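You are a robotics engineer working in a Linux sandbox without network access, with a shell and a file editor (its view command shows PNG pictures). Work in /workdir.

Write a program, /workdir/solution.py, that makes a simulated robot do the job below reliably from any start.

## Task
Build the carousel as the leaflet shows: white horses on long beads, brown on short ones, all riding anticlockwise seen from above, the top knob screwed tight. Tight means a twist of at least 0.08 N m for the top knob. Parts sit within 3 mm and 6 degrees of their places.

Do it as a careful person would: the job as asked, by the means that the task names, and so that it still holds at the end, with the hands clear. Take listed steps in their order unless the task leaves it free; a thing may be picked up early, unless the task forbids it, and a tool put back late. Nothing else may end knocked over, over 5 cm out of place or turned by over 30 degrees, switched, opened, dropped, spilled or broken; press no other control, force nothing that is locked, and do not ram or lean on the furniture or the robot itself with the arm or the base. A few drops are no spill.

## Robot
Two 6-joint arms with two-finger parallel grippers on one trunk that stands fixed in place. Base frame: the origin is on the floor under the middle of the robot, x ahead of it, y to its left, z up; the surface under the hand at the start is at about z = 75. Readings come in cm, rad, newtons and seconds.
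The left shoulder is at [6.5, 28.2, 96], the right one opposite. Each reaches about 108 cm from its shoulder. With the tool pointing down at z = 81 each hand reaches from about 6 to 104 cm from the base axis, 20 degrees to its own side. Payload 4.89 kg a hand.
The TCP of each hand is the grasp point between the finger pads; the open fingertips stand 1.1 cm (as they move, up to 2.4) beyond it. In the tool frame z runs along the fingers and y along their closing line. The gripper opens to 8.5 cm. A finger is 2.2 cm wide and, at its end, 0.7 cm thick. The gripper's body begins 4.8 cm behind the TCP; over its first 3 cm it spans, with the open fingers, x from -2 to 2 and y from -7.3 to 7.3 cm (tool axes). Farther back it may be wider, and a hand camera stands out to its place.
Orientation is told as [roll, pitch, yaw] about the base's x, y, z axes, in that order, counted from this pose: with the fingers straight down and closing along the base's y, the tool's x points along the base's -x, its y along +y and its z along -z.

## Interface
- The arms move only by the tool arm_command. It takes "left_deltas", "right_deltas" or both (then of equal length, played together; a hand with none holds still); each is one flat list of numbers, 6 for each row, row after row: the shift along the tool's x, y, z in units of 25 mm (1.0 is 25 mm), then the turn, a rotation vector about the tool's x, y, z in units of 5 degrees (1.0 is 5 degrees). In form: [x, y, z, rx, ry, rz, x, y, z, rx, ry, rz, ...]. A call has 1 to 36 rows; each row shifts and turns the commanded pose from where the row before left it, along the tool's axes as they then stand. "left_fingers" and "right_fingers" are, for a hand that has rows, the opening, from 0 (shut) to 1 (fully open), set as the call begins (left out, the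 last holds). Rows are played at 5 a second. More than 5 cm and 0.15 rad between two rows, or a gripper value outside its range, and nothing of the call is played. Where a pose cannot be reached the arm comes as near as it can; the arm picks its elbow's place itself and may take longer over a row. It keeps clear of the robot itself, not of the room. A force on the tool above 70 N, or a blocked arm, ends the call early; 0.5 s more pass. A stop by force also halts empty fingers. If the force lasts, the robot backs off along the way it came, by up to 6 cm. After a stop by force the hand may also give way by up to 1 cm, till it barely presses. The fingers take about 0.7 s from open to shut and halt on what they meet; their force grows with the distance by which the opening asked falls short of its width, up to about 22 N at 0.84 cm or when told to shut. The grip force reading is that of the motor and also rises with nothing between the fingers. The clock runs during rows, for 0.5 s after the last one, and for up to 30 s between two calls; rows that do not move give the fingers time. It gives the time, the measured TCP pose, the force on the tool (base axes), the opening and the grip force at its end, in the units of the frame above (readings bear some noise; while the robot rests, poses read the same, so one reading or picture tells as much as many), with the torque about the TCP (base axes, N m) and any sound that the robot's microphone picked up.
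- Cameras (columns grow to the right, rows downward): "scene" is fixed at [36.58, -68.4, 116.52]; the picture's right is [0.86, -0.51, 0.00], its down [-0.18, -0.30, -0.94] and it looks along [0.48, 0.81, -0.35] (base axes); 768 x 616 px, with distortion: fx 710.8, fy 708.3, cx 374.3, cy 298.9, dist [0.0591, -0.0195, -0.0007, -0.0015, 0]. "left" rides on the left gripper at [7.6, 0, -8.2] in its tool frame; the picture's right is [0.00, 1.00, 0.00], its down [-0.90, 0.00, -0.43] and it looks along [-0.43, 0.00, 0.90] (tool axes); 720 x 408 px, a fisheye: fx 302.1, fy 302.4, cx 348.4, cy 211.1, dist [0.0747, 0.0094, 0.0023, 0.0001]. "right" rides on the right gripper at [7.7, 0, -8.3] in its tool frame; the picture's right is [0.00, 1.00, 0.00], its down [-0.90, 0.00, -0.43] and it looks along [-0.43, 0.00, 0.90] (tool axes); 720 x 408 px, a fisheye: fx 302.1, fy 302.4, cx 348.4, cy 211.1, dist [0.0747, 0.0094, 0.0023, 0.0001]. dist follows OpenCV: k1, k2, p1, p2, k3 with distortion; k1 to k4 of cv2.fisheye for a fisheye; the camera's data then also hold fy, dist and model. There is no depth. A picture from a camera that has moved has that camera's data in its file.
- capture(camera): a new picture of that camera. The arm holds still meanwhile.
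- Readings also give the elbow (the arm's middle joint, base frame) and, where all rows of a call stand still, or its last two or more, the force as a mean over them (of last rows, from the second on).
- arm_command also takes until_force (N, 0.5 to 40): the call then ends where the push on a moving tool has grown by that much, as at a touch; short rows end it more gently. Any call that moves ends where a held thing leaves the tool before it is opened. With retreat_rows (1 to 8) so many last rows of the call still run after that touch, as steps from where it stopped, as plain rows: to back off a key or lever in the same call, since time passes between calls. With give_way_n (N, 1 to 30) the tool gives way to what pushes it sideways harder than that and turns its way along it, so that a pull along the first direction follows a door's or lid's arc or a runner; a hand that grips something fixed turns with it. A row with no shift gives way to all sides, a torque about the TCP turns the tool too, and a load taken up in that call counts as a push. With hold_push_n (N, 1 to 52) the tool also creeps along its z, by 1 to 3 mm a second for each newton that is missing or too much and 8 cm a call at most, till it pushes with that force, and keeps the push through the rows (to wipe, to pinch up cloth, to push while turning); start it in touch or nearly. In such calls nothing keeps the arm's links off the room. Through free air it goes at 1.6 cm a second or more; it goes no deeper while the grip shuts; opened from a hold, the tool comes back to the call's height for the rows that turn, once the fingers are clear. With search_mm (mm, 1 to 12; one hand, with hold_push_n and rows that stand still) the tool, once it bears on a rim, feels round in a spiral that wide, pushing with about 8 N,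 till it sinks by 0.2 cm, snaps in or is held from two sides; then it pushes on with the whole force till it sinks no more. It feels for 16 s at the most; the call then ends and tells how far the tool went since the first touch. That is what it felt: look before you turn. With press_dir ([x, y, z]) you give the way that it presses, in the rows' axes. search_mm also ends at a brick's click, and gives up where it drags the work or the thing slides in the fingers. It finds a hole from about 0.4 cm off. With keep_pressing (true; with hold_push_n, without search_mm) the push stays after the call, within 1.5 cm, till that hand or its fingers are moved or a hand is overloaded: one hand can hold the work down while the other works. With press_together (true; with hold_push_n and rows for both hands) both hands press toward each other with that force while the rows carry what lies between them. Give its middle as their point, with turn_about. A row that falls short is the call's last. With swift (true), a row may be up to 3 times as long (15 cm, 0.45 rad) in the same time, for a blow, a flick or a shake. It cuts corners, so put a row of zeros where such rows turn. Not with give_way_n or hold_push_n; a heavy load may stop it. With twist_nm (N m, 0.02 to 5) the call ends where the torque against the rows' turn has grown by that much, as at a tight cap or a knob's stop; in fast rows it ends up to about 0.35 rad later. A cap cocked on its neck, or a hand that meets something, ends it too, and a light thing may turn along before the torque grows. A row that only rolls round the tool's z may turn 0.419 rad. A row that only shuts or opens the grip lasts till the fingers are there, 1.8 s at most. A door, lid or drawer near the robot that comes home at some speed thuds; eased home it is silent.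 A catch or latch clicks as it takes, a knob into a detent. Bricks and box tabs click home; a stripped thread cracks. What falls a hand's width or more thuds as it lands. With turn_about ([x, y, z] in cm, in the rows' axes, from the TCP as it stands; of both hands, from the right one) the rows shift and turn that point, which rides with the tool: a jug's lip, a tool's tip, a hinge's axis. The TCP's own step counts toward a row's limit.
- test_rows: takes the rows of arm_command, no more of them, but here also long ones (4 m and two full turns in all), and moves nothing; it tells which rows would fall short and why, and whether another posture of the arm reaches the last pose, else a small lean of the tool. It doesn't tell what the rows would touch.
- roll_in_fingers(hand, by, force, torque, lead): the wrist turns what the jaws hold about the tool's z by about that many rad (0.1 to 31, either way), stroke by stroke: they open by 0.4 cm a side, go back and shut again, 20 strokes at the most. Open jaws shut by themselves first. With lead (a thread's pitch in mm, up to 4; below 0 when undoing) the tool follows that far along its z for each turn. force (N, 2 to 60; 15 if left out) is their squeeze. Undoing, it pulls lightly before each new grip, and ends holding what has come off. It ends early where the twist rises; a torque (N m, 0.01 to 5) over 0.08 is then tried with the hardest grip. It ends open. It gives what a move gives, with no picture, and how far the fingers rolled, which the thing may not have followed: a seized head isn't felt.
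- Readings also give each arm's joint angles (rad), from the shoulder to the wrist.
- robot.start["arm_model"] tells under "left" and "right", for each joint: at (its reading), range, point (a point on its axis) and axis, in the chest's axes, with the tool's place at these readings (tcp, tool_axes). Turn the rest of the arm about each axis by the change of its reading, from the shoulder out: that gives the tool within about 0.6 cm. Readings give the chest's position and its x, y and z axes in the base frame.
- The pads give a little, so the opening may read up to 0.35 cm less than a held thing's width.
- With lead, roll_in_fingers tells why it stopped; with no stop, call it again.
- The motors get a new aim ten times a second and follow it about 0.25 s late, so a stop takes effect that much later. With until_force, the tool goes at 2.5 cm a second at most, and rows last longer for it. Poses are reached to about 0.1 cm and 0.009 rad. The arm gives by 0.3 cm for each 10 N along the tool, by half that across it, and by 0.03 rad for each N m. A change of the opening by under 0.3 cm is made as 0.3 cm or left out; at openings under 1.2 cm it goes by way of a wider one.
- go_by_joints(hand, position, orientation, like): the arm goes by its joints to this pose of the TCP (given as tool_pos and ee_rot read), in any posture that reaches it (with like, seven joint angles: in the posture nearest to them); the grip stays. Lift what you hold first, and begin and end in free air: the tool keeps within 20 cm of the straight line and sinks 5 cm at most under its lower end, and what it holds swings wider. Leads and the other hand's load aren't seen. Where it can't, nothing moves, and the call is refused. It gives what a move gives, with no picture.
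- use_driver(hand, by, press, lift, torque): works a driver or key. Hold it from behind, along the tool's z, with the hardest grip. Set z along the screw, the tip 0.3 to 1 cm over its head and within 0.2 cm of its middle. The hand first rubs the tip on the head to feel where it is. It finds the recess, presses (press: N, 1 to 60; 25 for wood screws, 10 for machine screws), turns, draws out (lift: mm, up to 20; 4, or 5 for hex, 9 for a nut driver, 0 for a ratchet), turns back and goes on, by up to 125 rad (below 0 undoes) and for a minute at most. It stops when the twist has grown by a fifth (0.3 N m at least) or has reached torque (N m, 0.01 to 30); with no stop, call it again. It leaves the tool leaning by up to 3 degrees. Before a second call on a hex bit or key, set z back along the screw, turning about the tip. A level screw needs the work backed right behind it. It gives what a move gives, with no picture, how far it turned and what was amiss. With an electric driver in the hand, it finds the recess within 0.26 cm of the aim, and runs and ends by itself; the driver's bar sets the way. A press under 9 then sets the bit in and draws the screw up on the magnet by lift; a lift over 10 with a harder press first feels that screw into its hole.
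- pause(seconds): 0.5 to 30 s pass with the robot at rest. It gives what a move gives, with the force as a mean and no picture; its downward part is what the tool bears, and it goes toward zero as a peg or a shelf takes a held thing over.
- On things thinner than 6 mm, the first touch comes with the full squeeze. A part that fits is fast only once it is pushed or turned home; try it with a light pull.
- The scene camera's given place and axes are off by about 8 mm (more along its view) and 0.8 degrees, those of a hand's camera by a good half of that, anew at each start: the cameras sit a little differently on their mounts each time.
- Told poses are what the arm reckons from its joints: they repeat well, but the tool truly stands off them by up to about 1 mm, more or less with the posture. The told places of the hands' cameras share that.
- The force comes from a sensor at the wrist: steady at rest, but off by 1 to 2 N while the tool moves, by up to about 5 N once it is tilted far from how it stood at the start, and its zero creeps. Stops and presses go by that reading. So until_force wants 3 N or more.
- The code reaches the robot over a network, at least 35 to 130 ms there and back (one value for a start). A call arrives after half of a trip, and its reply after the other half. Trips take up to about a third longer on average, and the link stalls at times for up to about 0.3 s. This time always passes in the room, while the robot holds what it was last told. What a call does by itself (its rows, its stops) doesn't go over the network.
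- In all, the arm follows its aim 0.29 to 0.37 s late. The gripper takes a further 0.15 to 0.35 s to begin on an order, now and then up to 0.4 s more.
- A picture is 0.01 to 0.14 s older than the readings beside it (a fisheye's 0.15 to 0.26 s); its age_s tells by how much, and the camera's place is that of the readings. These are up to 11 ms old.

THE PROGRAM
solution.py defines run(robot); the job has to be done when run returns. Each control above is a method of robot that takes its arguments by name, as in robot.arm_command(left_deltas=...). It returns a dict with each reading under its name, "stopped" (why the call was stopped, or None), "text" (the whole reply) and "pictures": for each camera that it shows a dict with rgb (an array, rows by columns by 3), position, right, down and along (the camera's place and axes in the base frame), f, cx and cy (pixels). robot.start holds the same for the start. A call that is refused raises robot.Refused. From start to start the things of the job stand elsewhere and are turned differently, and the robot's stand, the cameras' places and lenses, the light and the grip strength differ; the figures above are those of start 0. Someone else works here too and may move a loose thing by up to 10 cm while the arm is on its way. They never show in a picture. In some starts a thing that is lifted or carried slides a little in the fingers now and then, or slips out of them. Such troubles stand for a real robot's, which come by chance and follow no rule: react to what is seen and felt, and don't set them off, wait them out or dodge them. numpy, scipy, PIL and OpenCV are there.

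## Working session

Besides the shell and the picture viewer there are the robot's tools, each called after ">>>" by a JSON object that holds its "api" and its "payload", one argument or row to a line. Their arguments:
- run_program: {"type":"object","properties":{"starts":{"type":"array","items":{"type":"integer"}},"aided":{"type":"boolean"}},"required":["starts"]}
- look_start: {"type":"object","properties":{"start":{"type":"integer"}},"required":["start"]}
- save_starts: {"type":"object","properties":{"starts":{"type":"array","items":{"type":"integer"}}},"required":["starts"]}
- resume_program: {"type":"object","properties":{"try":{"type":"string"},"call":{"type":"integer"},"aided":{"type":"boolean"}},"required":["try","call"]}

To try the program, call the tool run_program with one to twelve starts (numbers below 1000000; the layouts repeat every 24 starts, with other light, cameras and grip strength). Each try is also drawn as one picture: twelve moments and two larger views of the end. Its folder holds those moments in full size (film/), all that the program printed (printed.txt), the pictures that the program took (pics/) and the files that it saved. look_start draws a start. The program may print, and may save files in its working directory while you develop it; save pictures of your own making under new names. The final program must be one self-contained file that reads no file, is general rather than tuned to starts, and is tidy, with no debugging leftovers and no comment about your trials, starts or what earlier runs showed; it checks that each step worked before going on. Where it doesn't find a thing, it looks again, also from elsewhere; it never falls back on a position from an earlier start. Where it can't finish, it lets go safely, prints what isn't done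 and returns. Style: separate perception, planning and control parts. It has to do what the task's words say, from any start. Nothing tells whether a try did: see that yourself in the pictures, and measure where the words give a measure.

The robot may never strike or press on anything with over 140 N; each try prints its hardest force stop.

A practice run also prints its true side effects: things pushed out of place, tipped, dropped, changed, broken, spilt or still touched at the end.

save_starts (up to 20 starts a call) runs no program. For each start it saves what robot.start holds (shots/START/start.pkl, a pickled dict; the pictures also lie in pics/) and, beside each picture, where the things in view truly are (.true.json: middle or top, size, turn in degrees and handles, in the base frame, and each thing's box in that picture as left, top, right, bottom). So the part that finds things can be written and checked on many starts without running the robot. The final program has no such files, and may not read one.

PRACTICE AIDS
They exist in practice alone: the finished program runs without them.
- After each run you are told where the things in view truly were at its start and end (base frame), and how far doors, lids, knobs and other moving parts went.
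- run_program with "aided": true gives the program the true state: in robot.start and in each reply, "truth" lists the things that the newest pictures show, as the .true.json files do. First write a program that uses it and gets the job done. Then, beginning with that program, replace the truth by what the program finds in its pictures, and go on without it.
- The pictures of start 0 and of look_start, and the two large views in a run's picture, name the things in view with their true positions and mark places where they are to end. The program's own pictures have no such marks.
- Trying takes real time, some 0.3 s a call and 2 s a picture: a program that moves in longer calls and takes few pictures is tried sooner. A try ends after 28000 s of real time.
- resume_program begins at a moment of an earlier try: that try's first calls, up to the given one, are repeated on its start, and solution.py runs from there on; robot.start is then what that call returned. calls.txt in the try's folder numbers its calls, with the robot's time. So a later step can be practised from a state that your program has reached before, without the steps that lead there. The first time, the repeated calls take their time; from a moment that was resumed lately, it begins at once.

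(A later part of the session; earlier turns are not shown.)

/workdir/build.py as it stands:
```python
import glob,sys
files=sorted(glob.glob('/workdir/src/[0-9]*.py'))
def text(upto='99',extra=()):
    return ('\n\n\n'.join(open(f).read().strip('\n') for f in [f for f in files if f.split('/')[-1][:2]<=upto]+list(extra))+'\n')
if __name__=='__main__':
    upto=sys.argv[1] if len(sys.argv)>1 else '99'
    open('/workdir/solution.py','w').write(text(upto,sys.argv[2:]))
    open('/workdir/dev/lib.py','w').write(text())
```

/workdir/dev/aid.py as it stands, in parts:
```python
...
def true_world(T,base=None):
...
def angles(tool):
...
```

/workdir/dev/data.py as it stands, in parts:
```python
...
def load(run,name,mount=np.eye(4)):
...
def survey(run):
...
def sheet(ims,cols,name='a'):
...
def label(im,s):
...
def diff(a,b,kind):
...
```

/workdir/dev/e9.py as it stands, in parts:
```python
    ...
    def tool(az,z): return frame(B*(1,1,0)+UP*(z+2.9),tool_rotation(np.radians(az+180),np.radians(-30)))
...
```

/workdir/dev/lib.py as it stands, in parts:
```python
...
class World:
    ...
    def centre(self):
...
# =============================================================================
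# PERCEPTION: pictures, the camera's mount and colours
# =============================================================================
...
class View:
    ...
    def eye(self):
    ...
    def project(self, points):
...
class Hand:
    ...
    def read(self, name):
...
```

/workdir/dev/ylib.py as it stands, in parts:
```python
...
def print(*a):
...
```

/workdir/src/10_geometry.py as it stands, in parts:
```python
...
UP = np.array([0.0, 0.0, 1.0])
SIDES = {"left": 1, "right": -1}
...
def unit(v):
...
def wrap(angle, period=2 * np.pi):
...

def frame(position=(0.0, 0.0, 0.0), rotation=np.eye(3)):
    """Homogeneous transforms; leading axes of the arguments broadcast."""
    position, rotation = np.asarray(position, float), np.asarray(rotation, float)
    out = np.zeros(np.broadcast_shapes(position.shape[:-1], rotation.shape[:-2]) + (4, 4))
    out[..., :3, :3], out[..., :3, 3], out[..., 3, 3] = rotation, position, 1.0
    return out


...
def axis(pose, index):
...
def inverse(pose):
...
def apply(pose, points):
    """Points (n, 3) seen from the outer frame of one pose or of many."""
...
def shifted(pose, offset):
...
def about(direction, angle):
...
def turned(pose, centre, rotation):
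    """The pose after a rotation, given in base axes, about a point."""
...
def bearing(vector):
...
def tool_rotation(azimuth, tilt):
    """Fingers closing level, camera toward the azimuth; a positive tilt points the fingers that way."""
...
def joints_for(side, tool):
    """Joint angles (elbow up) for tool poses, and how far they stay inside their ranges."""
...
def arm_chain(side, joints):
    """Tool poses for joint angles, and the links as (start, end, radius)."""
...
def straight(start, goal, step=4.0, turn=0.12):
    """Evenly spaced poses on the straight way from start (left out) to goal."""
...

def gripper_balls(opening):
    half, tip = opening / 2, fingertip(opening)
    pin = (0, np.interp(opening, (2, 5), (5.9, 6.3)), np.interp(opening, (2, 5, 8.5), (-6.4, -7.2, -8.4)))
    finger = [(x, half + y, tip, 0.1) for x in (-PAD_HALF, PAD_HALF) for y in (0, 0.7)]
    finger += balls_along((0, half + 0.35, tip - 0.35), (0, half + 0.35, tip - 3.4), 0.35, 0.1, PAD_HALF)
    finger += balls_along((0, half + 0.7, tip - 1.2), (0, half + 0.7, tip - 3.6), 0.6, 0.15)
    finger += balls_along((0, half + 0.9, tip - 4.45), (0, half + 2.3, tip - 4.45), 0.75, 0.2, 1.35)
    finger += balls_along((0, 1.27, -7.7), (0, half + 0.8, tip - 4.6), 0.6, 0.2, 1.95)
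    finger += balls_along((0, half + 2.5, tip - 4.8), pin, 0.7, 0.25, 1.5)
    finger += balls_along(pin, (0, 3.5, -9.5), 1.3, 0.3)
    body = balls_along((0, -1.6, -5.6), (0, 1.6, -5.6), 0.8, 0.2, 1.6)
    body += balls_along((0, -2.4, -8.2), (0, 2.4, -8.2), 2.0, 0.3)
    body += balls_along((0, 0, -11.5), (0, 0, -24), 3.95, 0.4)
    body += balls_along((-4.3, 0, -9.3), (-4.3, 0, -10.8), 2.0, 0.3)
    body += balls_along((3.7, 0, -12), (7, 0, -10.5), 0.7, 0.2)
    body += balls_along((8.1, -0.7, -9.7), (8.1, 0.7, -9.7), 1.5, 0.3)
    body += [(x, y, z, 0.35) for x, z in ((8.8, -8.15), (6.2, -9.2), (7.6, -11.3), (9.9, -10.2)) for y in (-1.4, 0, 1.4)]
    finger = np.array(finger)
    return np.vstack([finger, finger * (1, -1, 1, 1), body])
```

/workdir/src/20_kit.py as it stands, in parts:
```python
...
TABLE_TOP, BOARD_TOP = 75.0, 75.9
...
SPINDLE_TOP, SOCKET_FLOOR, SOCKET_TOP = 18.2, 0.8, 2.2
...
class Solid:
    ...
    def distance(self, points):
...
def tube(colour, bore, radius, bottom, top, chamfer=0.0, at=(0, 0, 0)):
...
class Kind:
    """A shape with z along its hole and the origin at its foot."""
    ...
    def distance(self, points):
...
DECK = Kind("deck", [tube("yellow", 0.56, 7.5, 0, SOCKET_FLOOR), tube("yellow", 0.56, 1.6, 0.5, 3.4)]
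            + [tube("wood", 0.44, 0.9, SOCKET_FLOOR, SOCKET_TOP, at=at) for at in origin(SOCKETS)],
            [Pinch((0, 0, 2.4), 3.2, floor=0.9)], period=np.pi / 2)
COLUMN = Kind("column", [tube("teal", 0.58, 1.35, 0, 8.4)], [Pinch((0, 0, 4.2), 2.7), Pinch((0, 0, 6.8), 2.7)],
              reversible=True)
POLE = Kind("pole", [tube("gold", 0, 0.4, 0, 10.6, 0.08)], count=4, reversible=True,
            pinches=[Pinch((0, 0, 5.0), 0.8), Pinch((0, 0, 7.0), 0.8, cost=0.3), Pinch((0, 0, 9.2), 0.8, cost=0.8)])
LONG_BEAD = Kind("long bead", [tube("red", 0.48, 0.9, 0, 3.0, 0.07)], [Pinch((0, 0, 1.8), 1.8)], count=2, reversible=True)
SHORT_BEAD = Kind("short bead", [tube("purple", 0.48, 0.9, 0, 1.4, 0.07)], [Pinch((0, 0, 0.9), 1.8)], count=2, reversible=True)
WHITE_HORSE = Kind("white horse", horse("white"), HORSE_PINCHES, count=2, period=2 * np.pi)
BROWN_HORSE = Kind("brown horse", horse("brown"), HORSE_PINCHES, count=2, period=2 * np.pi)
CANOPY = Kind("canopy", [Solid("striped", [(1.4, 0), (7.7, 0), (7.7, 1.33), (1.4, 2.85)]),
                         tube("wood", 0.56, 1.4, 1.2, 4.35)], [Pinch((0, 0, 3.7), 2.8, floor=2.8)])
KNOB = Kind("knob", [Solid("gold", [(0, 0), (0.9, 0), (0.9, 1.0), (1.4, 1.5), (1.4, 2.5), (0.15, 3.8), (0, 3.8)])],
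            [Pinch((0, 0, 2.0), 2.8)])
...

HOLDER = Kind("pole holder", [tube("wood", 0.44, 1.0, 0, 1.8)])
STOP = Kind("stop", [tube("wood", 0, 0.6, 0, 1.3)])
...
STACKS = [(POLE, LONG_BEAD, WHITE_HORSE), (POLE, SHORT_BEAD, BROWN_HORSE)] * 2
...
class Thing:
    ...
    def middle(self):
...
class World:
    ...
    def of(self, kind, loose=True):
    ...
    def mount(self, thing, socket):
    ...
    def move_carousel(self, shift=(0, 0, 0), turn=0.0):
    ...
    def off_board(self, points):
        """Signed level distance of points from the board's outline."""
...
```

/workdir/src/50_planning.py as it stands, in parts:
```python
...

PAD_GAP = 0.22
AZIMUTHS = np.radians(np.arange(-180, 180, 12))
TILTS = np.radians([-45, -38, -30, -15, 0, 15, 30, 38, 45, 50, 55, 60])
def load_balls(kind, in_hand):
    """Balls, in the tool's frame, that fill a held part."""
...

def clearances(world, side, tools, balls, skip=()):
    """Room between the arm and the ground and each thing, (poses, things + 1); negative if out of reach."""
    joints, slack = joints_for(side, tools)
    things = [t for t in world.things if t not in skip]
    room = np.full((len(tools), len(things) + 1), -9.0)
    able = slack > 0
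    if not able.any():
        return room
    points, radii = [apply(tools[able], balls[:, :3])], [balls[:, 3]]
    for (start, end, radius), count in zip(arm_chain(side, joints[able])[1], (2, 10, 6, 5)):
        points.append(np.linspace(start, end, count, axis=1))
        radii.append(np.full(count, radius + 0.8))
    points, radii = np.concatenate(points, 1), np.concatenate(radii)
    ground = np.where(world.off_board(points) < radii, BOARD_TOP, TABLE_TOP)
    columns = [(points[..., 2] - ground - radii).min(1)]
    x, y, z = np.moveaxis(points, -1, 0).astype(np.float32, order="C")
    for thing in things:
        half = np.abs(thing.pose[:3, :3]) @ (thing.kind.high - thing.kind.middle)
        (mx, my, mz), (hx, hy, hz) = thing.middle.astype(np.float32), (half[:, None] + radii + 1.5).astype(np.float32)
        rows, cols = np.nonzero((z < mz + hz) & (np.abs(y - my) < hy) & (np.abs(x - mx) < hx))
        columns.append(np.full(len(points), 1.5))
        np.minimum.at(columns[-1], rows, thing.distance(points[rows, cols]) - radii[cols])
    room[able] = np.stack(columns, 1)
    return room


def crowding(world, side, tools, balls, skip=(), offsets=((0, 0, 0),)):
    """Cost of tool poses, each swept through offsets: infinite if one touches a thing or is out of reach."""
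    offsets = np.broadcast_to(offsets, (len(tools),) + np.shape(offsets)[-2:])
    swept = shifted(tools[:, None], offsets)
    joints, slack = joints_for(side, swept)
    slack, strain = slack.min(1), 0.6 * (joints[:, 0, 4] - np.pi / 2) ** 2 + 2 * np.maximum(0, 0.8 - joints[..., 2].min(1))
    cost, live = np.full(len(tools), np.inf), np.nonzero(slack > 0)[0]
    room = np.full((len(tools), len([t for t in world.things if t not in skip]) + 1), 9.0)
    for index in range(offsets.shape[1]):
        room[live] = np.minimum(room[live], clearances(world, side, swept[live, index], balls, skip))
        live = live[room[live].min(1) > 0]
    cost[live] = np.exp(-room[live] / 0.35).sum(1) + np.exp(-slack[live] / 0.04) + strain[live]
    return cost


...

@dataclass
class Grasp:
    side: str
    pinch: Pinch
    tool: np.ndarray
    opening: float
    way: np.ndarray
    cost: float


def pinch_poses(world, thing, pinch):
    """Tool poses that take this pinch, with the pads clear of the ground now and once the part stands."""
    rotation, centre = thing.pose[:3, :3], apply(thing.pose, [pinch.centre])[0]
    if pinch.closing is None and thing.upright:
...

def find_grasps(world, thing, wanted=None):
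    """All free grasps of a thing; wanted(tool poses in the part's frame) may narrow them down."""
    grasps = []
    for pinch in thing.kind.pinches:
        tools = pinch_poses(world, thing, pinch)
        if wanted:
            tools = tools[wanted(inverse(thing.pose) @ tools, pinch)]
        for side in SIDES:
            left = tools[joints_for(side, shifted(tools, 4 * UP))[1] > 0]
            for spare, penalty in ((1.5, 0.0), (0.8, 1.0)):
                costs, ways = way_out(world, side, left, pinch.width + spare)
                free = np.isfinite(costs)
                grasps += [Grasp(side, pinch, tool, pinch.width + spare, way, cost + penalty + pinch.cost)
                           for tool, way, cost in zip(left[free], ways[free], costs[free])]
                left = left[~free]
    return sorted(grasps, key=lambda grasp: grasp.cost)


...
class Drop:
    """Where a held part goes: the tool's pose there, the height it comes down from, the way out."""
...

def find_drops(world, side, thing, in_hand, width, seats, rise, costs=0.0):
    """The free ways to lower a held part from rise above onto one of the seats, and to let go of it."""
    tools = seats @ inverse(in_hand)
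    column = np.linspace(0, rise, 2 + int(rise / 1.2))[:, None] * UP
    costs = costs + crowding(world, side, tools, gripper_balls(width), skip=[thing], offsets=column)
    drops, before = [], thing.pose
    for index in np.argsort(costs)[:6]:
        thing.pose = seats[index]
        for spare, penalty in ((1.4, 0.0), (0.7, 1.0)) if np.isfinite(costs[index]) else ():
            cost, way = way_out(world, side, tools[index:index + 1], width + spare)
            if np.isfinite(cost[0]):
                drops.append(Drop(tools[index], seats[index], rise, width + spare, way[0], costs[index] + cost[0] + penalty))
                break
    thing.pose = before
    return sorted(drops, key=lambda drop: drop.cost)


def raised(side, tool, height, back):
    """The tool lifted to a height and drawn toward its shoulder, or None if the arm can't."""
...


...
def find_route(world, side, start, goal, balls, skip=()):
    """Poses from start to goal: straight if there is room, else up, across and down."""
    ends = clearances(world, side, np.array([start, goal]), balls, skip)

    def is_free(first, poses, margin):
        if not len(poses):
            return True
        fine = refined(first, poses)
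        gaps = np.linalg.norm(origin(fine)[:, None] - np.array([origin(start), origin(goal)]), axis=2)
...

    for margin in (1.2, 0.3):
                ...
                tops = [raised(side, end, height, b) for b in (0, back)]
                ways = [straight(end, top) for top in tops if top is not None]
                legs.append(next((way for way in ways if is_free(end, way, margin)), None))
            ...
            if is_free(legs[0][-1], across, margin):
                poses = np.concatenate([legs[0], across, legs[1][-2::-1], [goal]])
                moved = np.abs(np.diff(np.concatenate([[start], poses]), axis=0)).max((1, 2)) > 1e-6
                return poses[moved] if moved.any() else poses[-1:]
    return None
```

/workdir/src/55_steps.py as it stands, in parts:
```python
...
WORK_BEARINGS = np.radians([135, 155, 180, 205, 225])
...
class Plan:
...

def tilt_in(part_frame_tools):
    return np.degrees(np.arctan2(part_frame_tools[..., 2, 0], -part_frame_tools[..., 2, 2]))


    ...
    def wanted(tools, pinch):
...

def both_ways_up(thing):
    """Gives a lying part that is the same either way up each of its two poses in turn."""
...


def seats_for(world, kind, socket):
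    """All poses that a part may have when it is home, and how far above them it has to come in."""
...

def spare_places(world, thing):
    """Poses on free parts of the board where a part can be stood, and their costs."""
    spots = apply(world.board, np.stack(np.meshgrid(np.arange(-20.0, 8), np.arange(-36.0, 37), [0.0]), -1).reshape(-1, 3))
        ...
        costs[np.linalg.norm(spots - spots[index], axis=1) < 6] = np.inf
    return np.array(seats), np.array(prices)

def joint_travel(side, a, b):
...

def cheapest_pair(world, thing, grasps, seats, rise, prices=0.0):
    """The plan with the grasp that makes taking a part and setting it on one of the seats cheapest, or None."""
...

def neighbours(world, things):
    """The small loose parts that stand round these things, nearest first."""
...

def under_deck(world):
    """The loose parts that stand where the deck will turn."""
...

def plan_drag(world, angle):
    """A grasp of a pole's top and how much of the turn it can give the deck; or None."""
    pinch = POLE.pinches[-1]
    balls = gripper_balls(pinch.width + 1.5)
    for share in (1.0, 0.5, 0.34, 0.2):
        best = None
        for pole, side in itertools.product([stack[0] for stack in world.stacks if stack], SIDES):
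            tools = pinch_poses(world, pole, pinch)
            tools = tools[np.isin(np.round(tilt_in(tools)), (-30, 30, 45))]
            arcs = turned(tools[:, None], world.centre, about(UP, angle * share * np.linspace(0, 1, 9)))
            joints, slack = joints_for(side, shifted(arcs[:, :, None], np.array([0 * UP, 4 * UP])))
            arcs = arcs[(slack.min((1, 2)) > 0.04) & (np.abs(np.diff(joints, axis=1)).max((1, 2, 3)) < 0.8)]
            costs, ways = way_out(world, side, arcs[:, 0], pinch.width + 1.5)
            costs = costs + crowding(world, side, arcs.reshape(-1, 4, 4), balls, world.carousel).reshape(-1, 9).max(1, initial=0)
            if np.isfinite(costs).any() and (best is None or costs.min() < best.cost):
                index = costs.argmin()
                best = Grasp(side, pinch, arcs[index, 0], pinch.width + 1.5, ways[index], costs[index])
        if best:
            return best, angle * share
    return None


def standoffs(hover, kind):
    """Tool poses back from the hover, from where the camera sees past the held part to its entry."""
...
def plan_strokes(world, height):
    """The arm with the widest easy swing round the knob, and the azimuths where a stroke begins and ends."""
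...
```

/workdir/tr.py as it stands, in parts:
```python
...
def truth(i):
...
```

```bash
cd /workdir; cp -r src src_old1; python - <<'EOF'
import re
p='src/50_planning.py'; s=open(p).read()
a=s.index('def clearances'); b=s.index('@dataclass\nclass Grasp')
s=s[:a]+'''def clearances(world, side, tools, balls, skip=()):
    """Room between the arm and the ground and each thing, (poses, things + 1); negative if out of reach."""
    joints, slack = joints_for(side, tools)
    things = [t for t in world.things if t not in skip]
    room = np.full((len(tools), len(things) + 1), AMPLE)
    room[slack <= 0] = -9.0
    able = np.nonzero(slack > 0)[0]
    if not len(able):
        return room
    points, radii = [apply(tools[able], balls[:, :3])], [balls[:, 3]]
    for (start, end, radius), count in zip(arm_chain(side, joints[able])[1], (2, 10, 6, 5)):
        points.append(np.linspace(start, end, count, axis=1))
        radii.append(np.full(count, radius + 0.8))
    points, radii = np.concatenate(points, 1), np.concatenate(radii)
    ground = np.where(world.off_board(points) < radii, BOARD_TOP, TABLE_TOP)
    room[able, 0] = (points[..., 2] - ground - radii).min(1)
    reach = radii[:, None] + AMPLE
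    poses, corners = np.array([t.pose for t in things]), np.array([(t.kind.low, t.kind.high) for t in things])
    middles, halves = apply(poses, corners).mean(1), (np.abs(poses[:, :3, :3]) * np.diff(corners, axis=1) / 2).sum(2)
    overlap = ((points.min(0) - reach < (middles + halves)[:, None]) & (points.max(0) + reach > (middles - halves)[:, None])).all(2)
    for index in np.nonzero(overlap.any(1))[0]:
        near = np.nonzero(overlap[index])[0]
        rows, cols = np.nonzero((np.abs(points[:, near] - middles[index]) < halves[index] + reach[near]).all(2))
        if len(rows):
            np.minimum.at(room[:, index + 1], able[rows], things[index].distance(points[rows, near[cols]]) - radii[near[cols]])
    return room


def crowding(world, side, tools, balls, skip=(), sweep=np.zeros((1, 3))):
    """Cost of tool poses, each swept through some offsets: infinite if one touches a thing or is out of reach."""
    swept = shifted(tools[:, None], sweep)
    joints, slack = joints_for(side, swept)
    slack, live = slack.min(1), np.nonzero(slack.min(1) > 0)[0]
    strain = (0.6 * (joints[:, 0, 4] - np.pi / 2) ** 2 + 2 * np.maximum(0, 0.8 - joints[..., 2].min(1))
              + 0.05 * np.maximum(0, -SIDES[side] * tools[:, 1, 3] - 8))
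    room = clearances(world, side, swept[live, 0], balls, skip)
    live, room = live[room.min(1) > 0], room[room.min(1) > 0]
    if len(live) and swept.shape[1] > 1:
        rest = clearances(world, side, swept[live, 1:].reshape(-1, 4, 4), balls, skip)
        room = np.minimum(room, rest.reshape(len(live), swept.shape[1] - 1, -1).min(1))
    cost = np.full(len(tools), np.inf)
    tight = np.where(room > 0, np.exp(-np.abs(room) / 0.35) - np.exp(-AMPLE / 0.35), np.inf)
    cost[live] = np.maximum(tight, 0).sum(1) + np.exp(-slack[live] / 0.04) + strain[live]
    return cost


def way_out(world, side, tool, opening):
    """For open fingers round a part: the cheapest straight way in and out, as cost and offset."""
    along = axis(tool, 2)
    ways = 4.5 * unit(np.array([UP - along, -along, UP, 0.25 * UP - unit(along * (1, 1, 0))]))
    sweep = ways[:, None] * np.linspace(0, 1, 6)[:, None]
    costs = crowding(world, side, np.array([tool] * len(ways)), gripper_balls(opening), sweep=sweep) + 0.05 * np.arange(len(ways))
    return costs.min(), ways[costs.argmin()]


'''+s[b:]
s=s.replace('PAD_GAP = 0.22\n','PAD_GAP, AMPLE, LIFT = 0.22, 1.5, 2.6\n')
s=s.replace('''    opening: float
    way: np.ndarray
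    cost: float


def pinch_poses''','''    opening: float
    cost: float
    way: np.ndarray = None


def pinch_poses''')
a=s.index('def find_grasps'); b=s.index('@dataclass\nclass Drop')
s=s[:a]+'''def find_grasps(world, thing, wanted):
    """The grasps with room for the open fingers, among those that wanted(tools in the part's frame, pinch) allows."""
    grasps = []
    for pinch in thing.kind.pinches:
        tools = pinch_poses(world, thing, pinch)
        tools = tools[wanted(inverse(thing.pose) @ tools, pinch)]
        for side, (spare, penalty) in itertools.product(SIDES, ((1.5, 0.0), (0.8, 1.0))):
            costs = crowding(world, side, tools, gripper_balls(pinch.width + spare)) + penalty + pinch.cost
            grasps += [Grasp(side, pinch, tool, pinch.width + spare, cost) for tool, cost in zip(tools, costs) if cost < np.inf]
    return grasps


def price_grasp(world, thing, grasp):
    """Finds a grasp's way in, and adds to its cost what that way and the lift take."""
    if grasp.way is None:
        static = crowding(world, grasp.side, grasp.tool[None], gripper_balls(grasp.opening))[0]
        cost, grasp.way = way_out(world, grasp.side, grasp.tool, grasp.opening)
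        lift = crowding(world, grasp.side, grasp.tool[None], gripper_balls(grasp.pinch.width), [thing],
                        np.linspace(0, LIFT + 1, 4)[:, None] * UP)[0]
        grasp.cost += max(cost, lift) - static
    return grasp.cost


'''+s[b:]
a=s.index('def find_drops'); b=s.index('def raised')
s=s[:a]+'''def find_drops(world, side, thing, in_hand, width, seats, rise, prices=0.0):
    """The best few ways to lower a held part from rise above onto one of the seats, and to let go of it."""
    tools = seats @ inverse(in_hand)
    column = np.linspace(0, rise, 2 + int(rise / 1.2))[:, None] * UP
    costs = prices + crowding(world, side, tools, gripper_balls(width), [thing], column)
    drops, before = [], thing.pose
    for index in np.argsort(costs)[:8]:
        thing.pose = seats[index]
        for spare, penalty in ((1.4, 0.0), (0.7, 1.0)) if costs[index] < np.inf and len(drops) < 3 else ():
            cost, way = way_out(world, side, tools[index], width + spare)
            if cost < np.inf:
                drops.append(Drop(tools[index], seats[index], rise, width + spare, way, costs[index] + cost + penalty))
                break
    thing.pose = before
    return drops


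'''+s[b:]
s=s.replace('''                ways = [straight(end, top) for top in tops if top is not None]''','''                ways = [straight(end, top, 2.5) for top in tops if top is not None]''')
s=s.replace('''                poses = np.concatenate([legs[0], across, legs[1][-2::-1], [goal]])
                moved = np.abs(np.diff(np.concatenate([[start], poses]), axis=0)).max((1, 2)) > 1e-6
                return poses[moved] if moved.any() else poses[-1:]
''','''                up, down = (np.concatenate([leg, leg[-1:]]) if np.abs(leg[-1] - end).max() > 1e-6 else leg[:0]
                            for leg, end in zip(legs, (start, goal)))
                return np.concatenate([up, across, down[:-1][::-1], [goal]])
''')
s=s.replace('"""Poses from start to goal: straight if there is room, else up, across and down."""','"""Poses from start to goal: direct if there is room, else up, across and down with a halt at the corners."""')
s=s.replace('''        if not len(poses):
            return True
        fine = refined''','''        fine = refined''')
open(p,'w').write(s)

p='src/10_geometry.py'; s=open(p).read()
s=s.replace('def gripper_balls(opening):','@functools.lru_cache(maxsize=64)\ndef gripper_balls(opening):')
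open(p,'w').write(s)

p='src/55_steps.py'; s=open(p).read()
a=s.index('@dataclass\nclass Plan'); b=s.index('def tilt_in')
s=s[:a]+'''@dataclass
class Plan:
    thing: Thing
    pose: np.ndarray        # of the part, with the end up that is to be on top
    grasp: Grasp
    turn: float = 0.0       # of the deck, to be made first

    @property
    def cost(self):
        return self.grasp.cost + (1.5 + 0.8 * abs(self.turn) if self.turn else 0.0)


'''+s[b:]
a=s.index('def both_ways_up'); b=s.index('def seats_for')
s=s[:a]+'''def fit_for_standing(tools, pinch):
    return (tilt_in(tools) > -47) & (tilt_in(tools) < 62)


def ways_to_take(world, thing, wanted, shunned=()):
    """Pairs of a part's pose and a grasp; a lying part that is the same either way up has two poses."""
    flips = [0.0, np.pi] if thing.kind.reversible and not thing.upright else [0.0]
    return [(pose, grasp) for pose in turned(thing.pose, thing.middle, about(UP, flips))
            for grasp in find_grasps(world, Thing(thing.kind, pose), wanted)
            if not any(np.abs(grasp.tool - tool).max() < 0.3 for tool in shunned)]


'''+s[b:]
s=s.replace('''    """Poses on free parts of the board where a part can be stood, and their costs."""''','''    """Poses on free parts of the board where a part can be stood, the height to come in at, and their prices."""''')
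s=s.replace('return np.array(seats), np.array(prices)','return np.array(seats), 2.0, np.array(prices)')
a=s.index('def cheapest_pair'); b=s.index('def neighbours')
s=s[:a]+'''def best_drop(side, tool, drops):
    """Of some drops the cheapest for an arm that comes from this pose, and its cost."""
    costs = [drop.cost + 0.15 * joint_travel(side, tool, drop.tool) for drop in drops]
    return drops[np.argmin(costs)], min(costs)


def best_plan(world, plans, destination):
    """The plan that makes taking a part and setting it on one of destination()'s seats cheapest, and its cost."""
    best, best_cost, least_drop, drops = None, np.inf, np.inf, {}
    for bound, plan in sorted(((plan.cost, plan) for plan in plans), key=lambda entry: entry[0]):
        if bound + min(least_drop, 2.0) > best_cost - 0.2:
            break
        grasp, in_hand = plan.grasp, inverse(plan.grasp.tool) @ plan.pose
        hold = np.round(in_hand[:3, 2:] if plan.thing.kind.round else in_hand[:3], 1)
        key = (plan.turn, grasp.side, id(grasp.pinch), *np.round(2 * hold[:, -1]), *hold[:, :-1].ravel())
        if key not in drops:
            world.move_carousel(turn=plan.turn)
            drops[key] = find_drops(world, grasp.side, plan.thing, in_hand, grasp.pinch.width, *destination())
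            world.move_carousel(turn=-plan.turn)
        if drops[key]:
            drop_cost = best_drop(grasp.side, grasp.tool, drops[key])[1]
            least_drop = min(least_drop, drop_cost)
            if bound + drop_cost < best_cost and price_grasp(world, plan.thing, grasp) < np.inf and plan.cost + drop_cost < best_cost:
                best, best_cost = plan, plan.cost + drop_cost
    return best, best_cost


def turn_to_front(world, socket, heading=np.pi):
    return wrap(heading - bearing(axis(world.socket(socket), 0)))


def plan_mating(world, kind, socket, shunned=()):
    """A plan that takes a part of this kind straight to its seat, after a turn of the deck if need be; or None."""
    turns = [0.0]
    if socket is not None and any(world.stacks):
        turns = [0.0] * int(abs(turn_to_front(world, socket)) < 1.2) + list(turn_to_front(world, socket, WORK_BEARINGS))
    plans = [Plan(thing, pose, grasp, turn) for thing in world.of(kind)
             for pose, grasp in ways_to_take(world, thing, fit_for_mating(kind), shunned) for turn in turns]
    return best_plan(world, plans, lambda: seats_for(world, kind, socket))[0]


def plan_staging(world, things, shunned=()):
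    """A plan that stands one of these parts on a free place from where it is easy to take; or None."""
    options = [(None, np.inf)]
    for thing in things:
        places = spare_places(world, thing)
        plans = [Plan(thing, pose, grasp) for pose, grasp in ways_to_take(world, thing, fit_for_standing, shunned)]
        options.append(best_plan(world, plans, lambda: places))
    return min(options, key=lambda option: option[1])[0]


def ease_of_taking(world, thing):
    """The cost of a part's cheapest grasp."""
    cost = np.inf
    for grasp in sorted((grasp for _, grasp in ways_to_take(world, thing, fit_for_standing)), key=lambda grasp: grasp.cost):
        if grasp.cost < cost - 0.2:
            cost = min(cost, price_grasp(world, thing, grasp))
    return cost


def in_the_way(world):
    """The small loose parts that stand where the deck will turn, or that the carousel will cut off."""
    outline, found = Thing(OUTLINE, world.base.pose, loose=False), []
    for thing in [t for t in world.things if t.loose and t.kind not in (POLE, DECK, CANOPY)]:
        if np.linalg.norm(thing.middle - world.centre) < 24:
            world.things.append(outline)
            later = ease_of_taking(world, thing)
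            world.things.remove(outline)
            under = outline.distance(apply(thing.pose, load_balls(thing.kind, np.eye(4))[:, :3])).min() < 0.6
            if under or later > 3 and ease_of_taking(world, thing) < later - 1:
                found.append(thing)
    return found


'''+s[b:]
a=s.index('def under_deck'); b=s.index('def standoffs')
s=s[:a]+'''def plan_drag(world, angle):
    """A socket, a grasp of its pole's top and as much of the turn as that can give the deck; or None."""
    pinch = POLE.pinches[-1]
    opening = pinch.width + 1.5
    for share in (1.0, 0.5, 0.34, 0.2):
        options = []
        for socket, side in itertools.product([i for i, stack in enumerate(world.stacks) if stack], SIDES):
            tools = pinch_poses(world, world.stacks[socket][0], pinch)
            tools = tools[np.isin(np.round(tilt_in(inverse(world.stacks[socket][0].pose) @ tools)), (30, 45))]
            arcs = turned(tools[:, None], world.centre, about(UP, angle * share * np.linspace(0, 1, 7)))
            joints, slack = joints_for(side, shifted(arcs[:, :, None], np.array([0 * UP, 4 * UP])))
            arcs = arcs[(slack.min((1, 2)) > 0.04) & (np.abs(np.diff(joints, axis=1)).max((1, 2, 3)) < 1.0)]
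            costs = crowding(world, side, arcs.reshape(-1, 4, 4), gripper_balls(opening), world.carousel).reshape(-1, 7).max(1, initial=0)
            costs += crowding(world, side, arcs[:, 0], gripper_balls(opening))
            options += [(socket, Grasp(side, pinch, tool, opening, cost)) for tool, cost in zip(arcs[:, 0], costs) if cost < np.inf]
        for socket, grasp in sorted(options, key=lambda option: option[1].cost):
            cost, grasp.way = way_out(world, grasp.side, grasp.tool, opening)
            if cost < np.inf:
                return socket, grasp, angle * share
    return None


'''+s[b:]
open(p,'w').write(s)

p='src/20_kit.py'; s=open(p).read()
s=s.replace('''HOLDER = Kind(''','''OUTLINE = Kind("finished carousel", [tube("yellow", 0, 7.5, 2.2, 14.2), tube("wood", 0, 1.4, 0, SPINDLE_TOP)])
HOLDER = Kind(''')
open(p,'w').write(s)
EOF
cat > dev/p1.py <<'EOF'
from data import *
def sim(s):
    w=true_world(truth(s)); H=w.of(WHITE_HORSE)
    pics=pickle.load(open(f'/workdir/shots/{s}/start.pkl','rb'))['pictures']
    sc=[]
    for t in H:
        p=pics['scene']; L=(apply(t.pose,[(1.7,0,3.2),(-1.6,0,2.8),(1,0,2.5)])-p['position'])@np.array([p['right'],p['down'],p['along']]).T
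        u=(L[:,:2]/L[:,2:]*p['f']+(p['cx'],p['cy'])).astype(int); u=np.clip(u,0,(767,615)); sc.append(np.median(p['rgb'][u[:,1],u[:,0],2]))
    for i in np.argsort(sc)[:2]: H[i].kind=BROWN_HORSE
    for t in w.things:
        if t.loose and t.kind in(LONG_BEAD,SHORT_BEAD) and not t.upright:
            t.pose=turned(t.pose,t.middle,about(UP,np.pi/2)); t.pose=shifted(t.pose,UP*(w.ground(t.middle[None])[0]+.9-t.middle[2]))
    return w
def move(w,plan,seats,rise,prices=0.):
    g=plan.grasp; th=plan.thing; th.pose=plan.pose; ih=inverse(g.tool)@th.pose
    a=PARK[g.side]; r1=find_route(w,g.side,a,shifted(g.tool,g.way),gripper_balls(g.opening))
    D=find_drops(w,g.side,th,ih,g.pinch.width,seats,rise,prices)
    if not D: return 'NODROP 99'
    d,c=best_drop(g.side,g.tool,D)
    balls=np.vstack([gripper_balls(g.pinch.width),load_balls(th.kind,ih)]); hov=shifted(d.tool,UP*rise)
    if np.ndim(prices)==0:
        so=[p for p in standoffs(hov,th.kind) if clearances(w,g.side,p[None],balls,[th]).min()>.15]
    else: so=[hov]
    r2=find_route(w,g.side,shifted(g.tool,UP*2.6),so[0],balls,[th]) if so else None
    th.pose=d.part
    r3=find_route(w,g.side,shifted(d.tool,d.way),a,gripper_balls(d.opening))
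    return ('' if so else 'NOSTANDOFF ')+''.join('NOROUTE%d '%i for i,r in enumerate((r1,r2,r3)) if r is None)+'%s%s>%s %.1f %.1f'%(g.side[0],angles(g.tool),angles(d.tool),g.cost,g.cost+c)
PARK={s:frame((52,40*g,108),tool_rotation(-0.5*g,0.5)) for s,g in SIDES.items()}
def put(w,kind,socket,out):
    for k in range(9):
        plan=plan_mating(w,kind,socket)
        if plan and not plan.turn: break
        if plan:
            left=plan.turn
            while abs(left)>.05:
                r=plan_drag(w,left)
                if r is None: out.append('NODRAG'); return False
                out.append('drag%s %d'%(r[1].side[0],np.degrees(r[2]))); w.move_carousel(turn=r[2]); left-=r[2]
            continue
        plan=plan_staging(w,w.of(kind)) if kind not in(POLE,DECK,CANOPY) and k<3 else None; tag='STAGE'
        if plan is None:
            for n in neighbours(w,w.of(kind)):
                plan=plan_staging(w,[n]); tag='CLEAR'
                if plan: break
        if plan is None: out.append('FAIL '+kind.name+str([t.middle for t in w.of(kind)])); return False
        out.append(f'{tag} {plan.thing.kind.name} '+move(w,plan,*spare_places(w,plan.thing)))
    else: out.append('LOOP '+kind.name); return False
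    out.append(kind.name[:2]+kind.name.split()[-1][0]+' '+move(w,plan,*seats_for(w,kind,socket))); w.mount(plan.thing,socket); return True
def build(s):
    w=sim(s); out=[]; t0=time.time()
    for t in in_the_way(w):
        plan=plan_staging(w,[t]); out.append(f'EARLY {t.kind.name} {t.middle[:2]} '+(move(w,plan,*spare_places(w,t)) if plan else 'NONE'))
    ok=put(w,DECK,None,out) and put(w,COLUMN,None,out)
    for level in range(3):
        for i in range(4):
            if not ok: break
            k=min((k for k in range(4) if len(w.stacks[k])==level),key=lambda k:abs(turn_to_front(w,k,np.pi)))
            ok=put(w,STACKS[k][level],k,out)
    ok=ok and put(w,CANOPY,None,out) and put(w,KNOB,None,out)
    st=plan_strokes(w,96.7)
    print('==',s,'OK' if ok else 'BAD','%.0fs'%(time.time()-t0),st[0],np.degrees(st[1:]),' | '.join(o for o in out if len(sys.argv)>2 or any(c.isupper() for c in o) or (o[0]!='d' or o[1]=='e') and float(o.split()[-1])>5.5),'drags',sum(o.startswith('drag') for o in out),flush=True)
if __name__=='__main__':
  for s in map(int,sys.argv[1].split(',')): build(s)
EOF
python build.py; cd dev; export OMP_NUM_THREADS=1; (timeout 500 python p1.py 0 v > /tmp/a0.txt 2>&1 &) ; timeout 500 python p1.py 22 v; sleep 5; cat /tmp/a0.txt
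```

```text
== 22 BAD 9s right [ 80. -25.] ded l(-24, 50)>(-63, 50) 0.5 1.6 | coc l(-24, 30)>(-34, 30) 0.2 0.7 | pop l(-24, 30)>(-36, 30) 0.2 0.5 | pop l(-24, 30)>(6, 30) 0.2 1.3 | dragr 40 | dragr 40 | pop l(-36, 30)>(-33, 30) 0.2 0.5 | dragr 45 | dragr 45 | pop l(-36, 30)>(-33, 30) 0.2 0.5 | shb l(-36, 38)>(-34, 38) 0.7 2.3 | lob r(168, 38)>(33, 38) 0.5 2.2 | dragr 44 | dragr 44 | lob r(120, 38)>(1, 38) 0.8 2.6 | dragr 45 | dragr 45 | shb r(96, 38)>(3, 38) 1.1 3.2 | brh l(67, 45)>(-45, 45) 1.5 2.9 | FAIL white horse[array([103.4, -14.7,  75.7]), array([101.2,  -4.4,  77.8])] drags 8
== 0 OK 10s left [ 55. -80.] EARLY brown horse [79.9 16.2] l(119, 15)>(120, 15) 0.4 2.1 | ded l(-12, 50)>(10, 50) 0.5 2.1 | coc l(168, 30)>(5, 30) 0.2 0.9 | pop l(-156, 30)>(6, 30) 0.2 0.9 | pop l(-156, 30)>(-36, 30) 0.2 0.8 | dragl -75 | pop l(-168, 30)>(9, 30) 0.3 1.0 | dragl -89 | pop l(-36, 30)>(9, 30) 0.2 1.3 | shb r(-12, 38)>(4, 38) 0.8 2.4 | lob r(-180, 38)>(41, 38) 0.5 2.2 | dragl 90 | lob l(-24, 38)>(-39, 38) 1.1 2.4 | dragl 90 | shb r(12, 45)>(3, 45) 0.9 2.6 | brh l(30, 50)>(-45, 50) 0.8 2.3 | whh r(75, 50)>(45, 50) 1.0 1.7 | STAGE brown horse l(-140, 0)>(120, 0) 0.1 0.8 | dragl -89 | brh l(30, 50)>(45, 50) 1.0 2.4 | STAGE white horse r(-96, 15)>(72, 15) 0.3 1.3 | dragl -90 | whh r(-18, 50)>(45, 50) 1.0 2.3 | cac r(24, 30)>(39, 30) 0.5 1.2 | knk r(-180, 30)>(3, 30) 0.3 1.0 drags 6
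```

```bash
cd /workdir/dev; export OMP_NUM_THREADS=1; cat > p3.py <<'EOF'
from p1 import *
w=sim(int(sys.argv[1])); print(w.centre)
for t in w.things:
    if t.loose and t.kind not in(POLE,DECK,CANOPY) and t.middle[0]>w.centre[0]+3:
        a=ease_of_taking(w,t); o=Thing(OUTLINE,w.base.pose,False); w.things.append(o); b=ease_of_taking(w,t)
        G=[g for _,g in ways_to_take(w,t,fit_for_standing)]; G=[g for g in G if price_grasp(w,t,g)<np.inf]; G.sort(key=lambda g:g.cost)
        pl=plan_staging(w,[t]); w.things.remove(o)
        print(t.kind.name,t.middle,t.t['yaw'],t.t['tilt'],a,b,pl is not None,[(g.side[0],angles(g.tool),g.pinch.closing,int(tilt_in(inverse(t.pose)@g.tool)),round(g.cost,1)) for g in G[:5]])
EOF
python p3.py 22; (python p1.py 1,2,3,4,5,6,7,8,9,10,11 > /tmp/a0.txt 2>&1 &) ; python p1.py 12,13,14,15,16,17,18,19,20,21,23; sleep 20; cat /tmp/a0.txt
```

```text
[90.  -0.5 75.9]
white horse [103.4 -14.7  75.7] -136.0 90 inf inf False []
white horse [101.2  -4.4  77.8] 99.0 0 inf inf False []
== 12 OK 10s right [ 80. -70.]  drags 7
== 13 BAD 8s left [ 35. -80.] FAIL short bead[array([101. ,   7.8,  75.7])] drags 6
== 14 OK 11s left [ 35. -80.] EARLY long bead [101.8  -2.5] r(-172, -38)>(36, 52) 1.3 4.3 | STAGE white horse r(-125, 0)>(120, 0) 0.1 0.6 drags 12
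== 15 OK 10s left [ 55. -80.] STAGE white horse l(155, 0)>(-132, 0) 0.1 0.6 drags 6
== 16 BAD 8s left [ 55. -80.] FAIL white horse[array([98.5, 13.1, 77.8])] drags 4
== 17 OK 11s right [ 80. -60.] EARLY white horse [ 94.8 -15.6] r(-177, -15)>(96, -15) 0.4 1.6 | STAGE brown horse l(151, -15)>(-132, -15) 0.2 0.8 | CLEAR white horse l(145, -38)>(-60, -38) 0.3 1.5 | STAGE brown horse l(-73, 50)>(-60, 50) 1.8 3.0 drags 7
== 18 OK 12s left [ 50. -80.] EARLY short bead [80.  11.8] l(-144, 0)>(-84, 0) 0.7 2.8 | STAGE brown horse l(-114, 0)>(120, 0) 0.1 0.7 | STAGE white horse l(165, 0)>(-132, 0) 0.1 0.7 | STAGE brown horse r(-170, -30)>(120, -30) 0.3 1.2 drags 10
== 19 OK 11s right [ 80. -60.] STAGE short bead r(-180, -30)>(-147, -30) 0.8 2.9 | STAGE white horse r(178, 0)>(-132, 0) 0.1 0.6 | STAGE brown horse r(-90, 0)>(-108, 0) 0.5 1.2 | STAGE brown horse l(21, 38)>(-132, 38) 0.6 1.9 drags 7
== 20 BAD 7s left [ 55. -80.] FAIL short bead[array([96.8, -5.6, 75.9])] drags 3
== 21 BAD 10s right [ 80. -25.] FAIL brown horse[array([103.1,   3.3,  77.8])] drags 9
== 23 OK 12s right [ 80. -45.] EARLY long bead [94.9 -2.1] r(-144, -30)>(-136, -30) 0.7 2.5 | STAGE brown horse r(-179, -45)>(-18, -45) 1.2 3.6 | STAGE white horse l(-61, 55)>(120, 55) 0.8 2.3 drags 7
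== 1 OK 11s right [ 80. -45.] EARLY brown horse [91.8 11.5] l(-19, 45)>(-18, 45) 2.2 4.8 | STAGE brown horse r(-151, 0)>(120, 0) 0.2 0.9 drags 7
== 2 BAD 9s right [ 80. -25.] FAIL brown horse[array([101.3,   5.8,  77.8])] drags 8
== 3 OK 10s right [ 80. -60.]  drags 7
== 4 BAD 9s left [ 55. -80.] FAIL brown horse[array([ 96.8, -10.1,  77.8])] drags 5
== 5 BAD 12s right [ 80. -25.] STAGE brown horse r(83, 0)>(-132, 0) 0.2 0.7 | FAIL white horse[array([101.6,  12. ,  77.8])] drags 11
== 6 OK 10s right [ 80. -60.] STAGE brown horse r(175, 0)>(120, 0) 0.4 1.0 drags 7
== 7 BAD 10s right [ 80. -60.] EARLY long bead [ 96.2 -12.8] r(-180, -30)>(-169, -30) 0.6 2.1 | EARLY short bead [ 97.1 -17.2] r(-174, -38)>(12, 52) 2.1 6.3 | FAIL white horse[array([98.5,  7. , 75.7])] drags 6
== 8 BAD 12s right [ 80. -40.] STAGE brown horse r(-145, -38)>(-132, -38) 0.4 1.1 | FAIL white horse[array([103.5,  -5.5,  77.8])] drags 11
== 9 OK 11s right [ 80. -60.] EARLY white horse [97.1 -4.2] r(-150, -30)>(-132, -30) 0.6 1.2 | STAGE knob r(175, 45)>(-168, -45) 0.7 2.5 drags 8
== 10 OK 12s right [ 80. -60.] STAGE white horse r(128, 0)>(-132, 0) 0.2 0.9 | STAGE white horse l(-179, -15)>(120, -15) 0.4 1.0 | STAGE brown horse r(-175, 0)>(120, 0) 0.4 1.0 drags 7
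== 11 OK 13s right [ 80. -40.] STAGE brown horse r(-156, -15)>(-132, -15) 0.4 1.0 | STAGE white horse l(112, 0)>(-132, 0) 0.1 0.8 | STAGE brown horse l(-71, 55)>(-60, 55) 2.0 3.2 drags 11
```

```bash
cd /workdir/dev; export OMP_NUM_THREADS=1; cat > p3.py <<'EOF'
from p1 import *
for s in map(int,sys.argv[1].split(',')):
  w=sim(s)
  for t in w.things:
    if t.loose and t.kind not in(POLE,DECK,CANOPY) and t.middle[0]>w.centre[0]+3:
        a=ease_of_taking(w,t); o=Thing(OUTLINE,w.base.pose,False); w.things.append(o); b=ease_of_taking(w,t); w.things.remove(o)
        if b<3: continue
        print(s,t.kind.name,t.middle-w.centre,w.centre[:2],t.t['yaw'],t.t['tilt'],'%.1f %.1f'%(a,b))
        if a<9: continue
        rows=[]
        for p in t.kind.pinches:
            T=pinch_poses(w,t,p)
            for side in SIDES:
                sl=np.minimum(joints_for(side,T)[1],joints_for(side,shifted(T,3.6*UP))[1]); R=clearances(w,side,T,gripper_balls(p.width+.8))
                for T1,s1,r in zip(T,sl,R):
                    if s1>0: rows.append((r.min(),side[0],p.closing,angles(T1),int(tilt_in(inverse(t.pose)@T1)),(['ground']+[x.kind.name for x in w.things])[r.argmin()]))
        for r in sorted(rows,key=lambda r:-r[0])[:5]: print('     %.2f'%r[0],*r[1:])
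EOF
python p3.py 22,13,16,20,21,2,4,5,7,8
```

```text
22 white horse [ 13.4 -14.2  -0.2] [90.  -0.5] -136.0 90 inf inf
22 white horse [11.2 -3.9  1.9] [90.  -0.5] 99.0 0 inf inf
     -0.42 r (1, 0, 0) (-171, -30) -29 white horse
     -0.52 r (1, 0, 0) (-171, -38) -38 ground
     -0.81 r (1, 0, 0) (-171, -45) -45 base
13 white horse [ 13.3 -10.2   1.9] [90.   4.5] -49.0 0 inf inf
     -0.52 r (1, 0, 0) (41, 38) 38 ground
     -0.52 r (1, 0, 0) (-139, -38) -38 ground
     -0.63 r (1, 0, 0) (41, 45) 45 ground
     -0.63 r (1, 0, 0) (-139, -45) -45 ground
     -0.67 r (1, 0, 0) (41, 50) 50 ground
13 short bead [11.   3.3 -0.2] [90.   4.5] -144.0 0 inf inf
     -0.60 l None (168, -38) -38 ground
     -0.61 l None (168, -30) -29 ground
     -0.74 l None (132, -30) -29 ground
     -0.74 l None (144, -30) -29 ground
     -0.74 l None (156, -30) -29 ground
16 white horse [13.5  8.6  1.9] [85.   4.5] 88.0 0 inf inf
     -0.42 l (1, 0, 0) (178, -30) -29 white horse
     -0.42 l (1, 0, 0) (-2, 30) 29 white horse
     -0.67 l (1, 0, 0) (178, -15) -14 white horse
     -0.67 l (1, 0, 0) (-2, 15) 15 white horse
     -1.27 l (1, 0, 0) (178, -38) -38 pole
20 white horse [11.5  2.   1.9] [85.   4.5] 77.0 0 inf inf
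     -0.61 l (1, 0, 0) (167, -30) -29 base
     -0.67 l (1, 0, 0) (167, -15) -15 white horse
     -0.77 l (1, 0, 0) (167, -38) -38 base
     -0.78 r (1, 0, 0) (-13, 45) 45 base
     -0.81 r (1, 0, 0) (-13, 50) 50 base
20 brown horse [13.2 12.6 -0.2] [85.   4.5] -102.0 90 inf inf
     -0.12 l (1, 0, 0) (168, -30) 59 leaflet
     -0.38 l (1, 0, 0) (168, -15) 74 leaflet
     -0.84 l (1, 0, 0) (168, -38) 51 pole
     -3.54 l (1, 0, 0) (168, -45) 44 pole
20 short bead [ 11.8 -10.1   0. ] [85.   4.5] 84.0 90 inf inf
     -0.12 l None (-6, 38) -51 ground
     -0.12 l None (174, -38) 51 ground
     -0.12 r None (-6, 38) -51 ground
     -0.12 r None (174, -38) 51 ground
     -0.17 r None (-6, 45) -44 ground
21 brown horse [13.1  3.8  1.9] [90.  -0.5] 103.0 0 inf inf
2 white horse [ 11.3 -12.3   1.9] [90.  -0.5] 78.0 0 inf inf
     -0.19 r (0, 1, 0) (78, 55) 55 canopy
     -0.42 r (1, 0, 0) (168, -30) -29 white horse
     -0.42 r (1, 0, 0) (-12, 30) 29 white horse
     -0.52 r (1, 0, 0) (168, -38) -38 ground
     -0.52 r (1, 0, 0) (-12, 38) 38 ground
2 brown horse [11.3  6.3  1.9] [90.  -0.5] -97.0 0 inf inf
     -0.42 l (1, 0, 0) (173, -30) -29 brown horse
     -0.83 l (1, 0, 0) (173, -38) -38 pole
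     -3.68 l (1, 0, 0) (173, -45) -45 pole
4 brown horse [ 11.8 -14.6   1.9] [85.   4.5] 118.0 0 inf inf
     -0.42 r (1, 0, 0) (-152, -30) -29 brown horse
     -0.42 r (1, 0, 0) (28, 30) 29 brown horse
     -0.52 r (1, 0, 0) (-152, -38) -38 ground
     -0.52 r (1, 0, 0) (28, 38) 38 ground
     -0.63 r (1, 0, 0) (28, 45) 45 ground
5 white horse [11.6 12.5  1.9] [90.  -0.5] 95.0 0 inf inf
     -0.42 l (1, 0, 0) (-175, -30) -29 white horse
     -0.42 l (1, 0, 0) (5, 30) 29 white horse
     -0.51 l (1, 0, 0) (5, 38) 38 pole
     -0.51 l (1, 0, 0) (-175, -38) -38 pole
     -3.53 l (1, 0, 0) (5, 60) 59 pole
7 white horse [13.5 12.5 -0.2] [85.  -5.5] -118.0 90 inf inf
     -1.01 l (1, 0, 0) (-28, 38) -51 leaflet
     -1.01 l (1, 0, 0) (152, -38) 51 leaflet
     -1.18 l (1, 0, 0) (-28, 30) -59 leaflet
     -1.18 l (1, 0, 0) (152, -30) 59 leaflet
     -2.23 l (1, 0, 0) (-28, 45) -44 pole
7 long bead [11.2 -7.3  0.6] [85.  -5.5] 97.0 0 0.6 inf
7 short bead [ 12.1 -11.7   0. ] [85.  -5.5] 96.0 90 2.1 inf
8 white horse [13.5  0.   1.9] [90.  -5.5] 91.0 0 inf inf
     -3.87 r (1, 0, 0) (1, 50) 50 base
     -3.96 r (1, 0, 0) (1, 38) 38 base
     -3.96 r (1, 0, 0) (-179, -38) -38 base
     -4.04 r (1, 0, 0) (1, 45) 45 base
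     -4.04 r (1, 0, 0) (-179, -45) -45 base
```

```bash
cd /workdir/dev; export OMP_NUM_THREADS=1; cat > l1.py <<'EOF'
from data import *
ims=[]
for s in (46,44,31):
    V,m=survey(f'012_start{s}'); w=true_world(truth(s%24))
    for v in (V[3],V[8]):
        im=v.rgb[:,:,::-1].copy(); im=cv2.resize(im,None,fx=1.25,fy=1.25,interpolation=cv2.INTER_CUBIC)
        def line(a,b,c):
            P=v.project(w.centre+np.linspace(a,b,60))*1.25
            for p in P: cv2.circle(im,tuple(int(x*8) for x in p),7,c,-1,cv2.LINE_AA,3)
        line((16,-25,-.9),(16,25,-.9),(0,0,255)); line((17,-25,-.9),(17,25,-.9),(0,255,0)); line((10,-40,0),(10,40,0),(255,0,0))
        for y in(-21,21): line((16.5,y,-.9),(27.5,y,27),(0,255,255))
        ims.append(label(im,str(s)))
sheet(ims,2)
EOF
python l1.py
```

```text
(no output)
```

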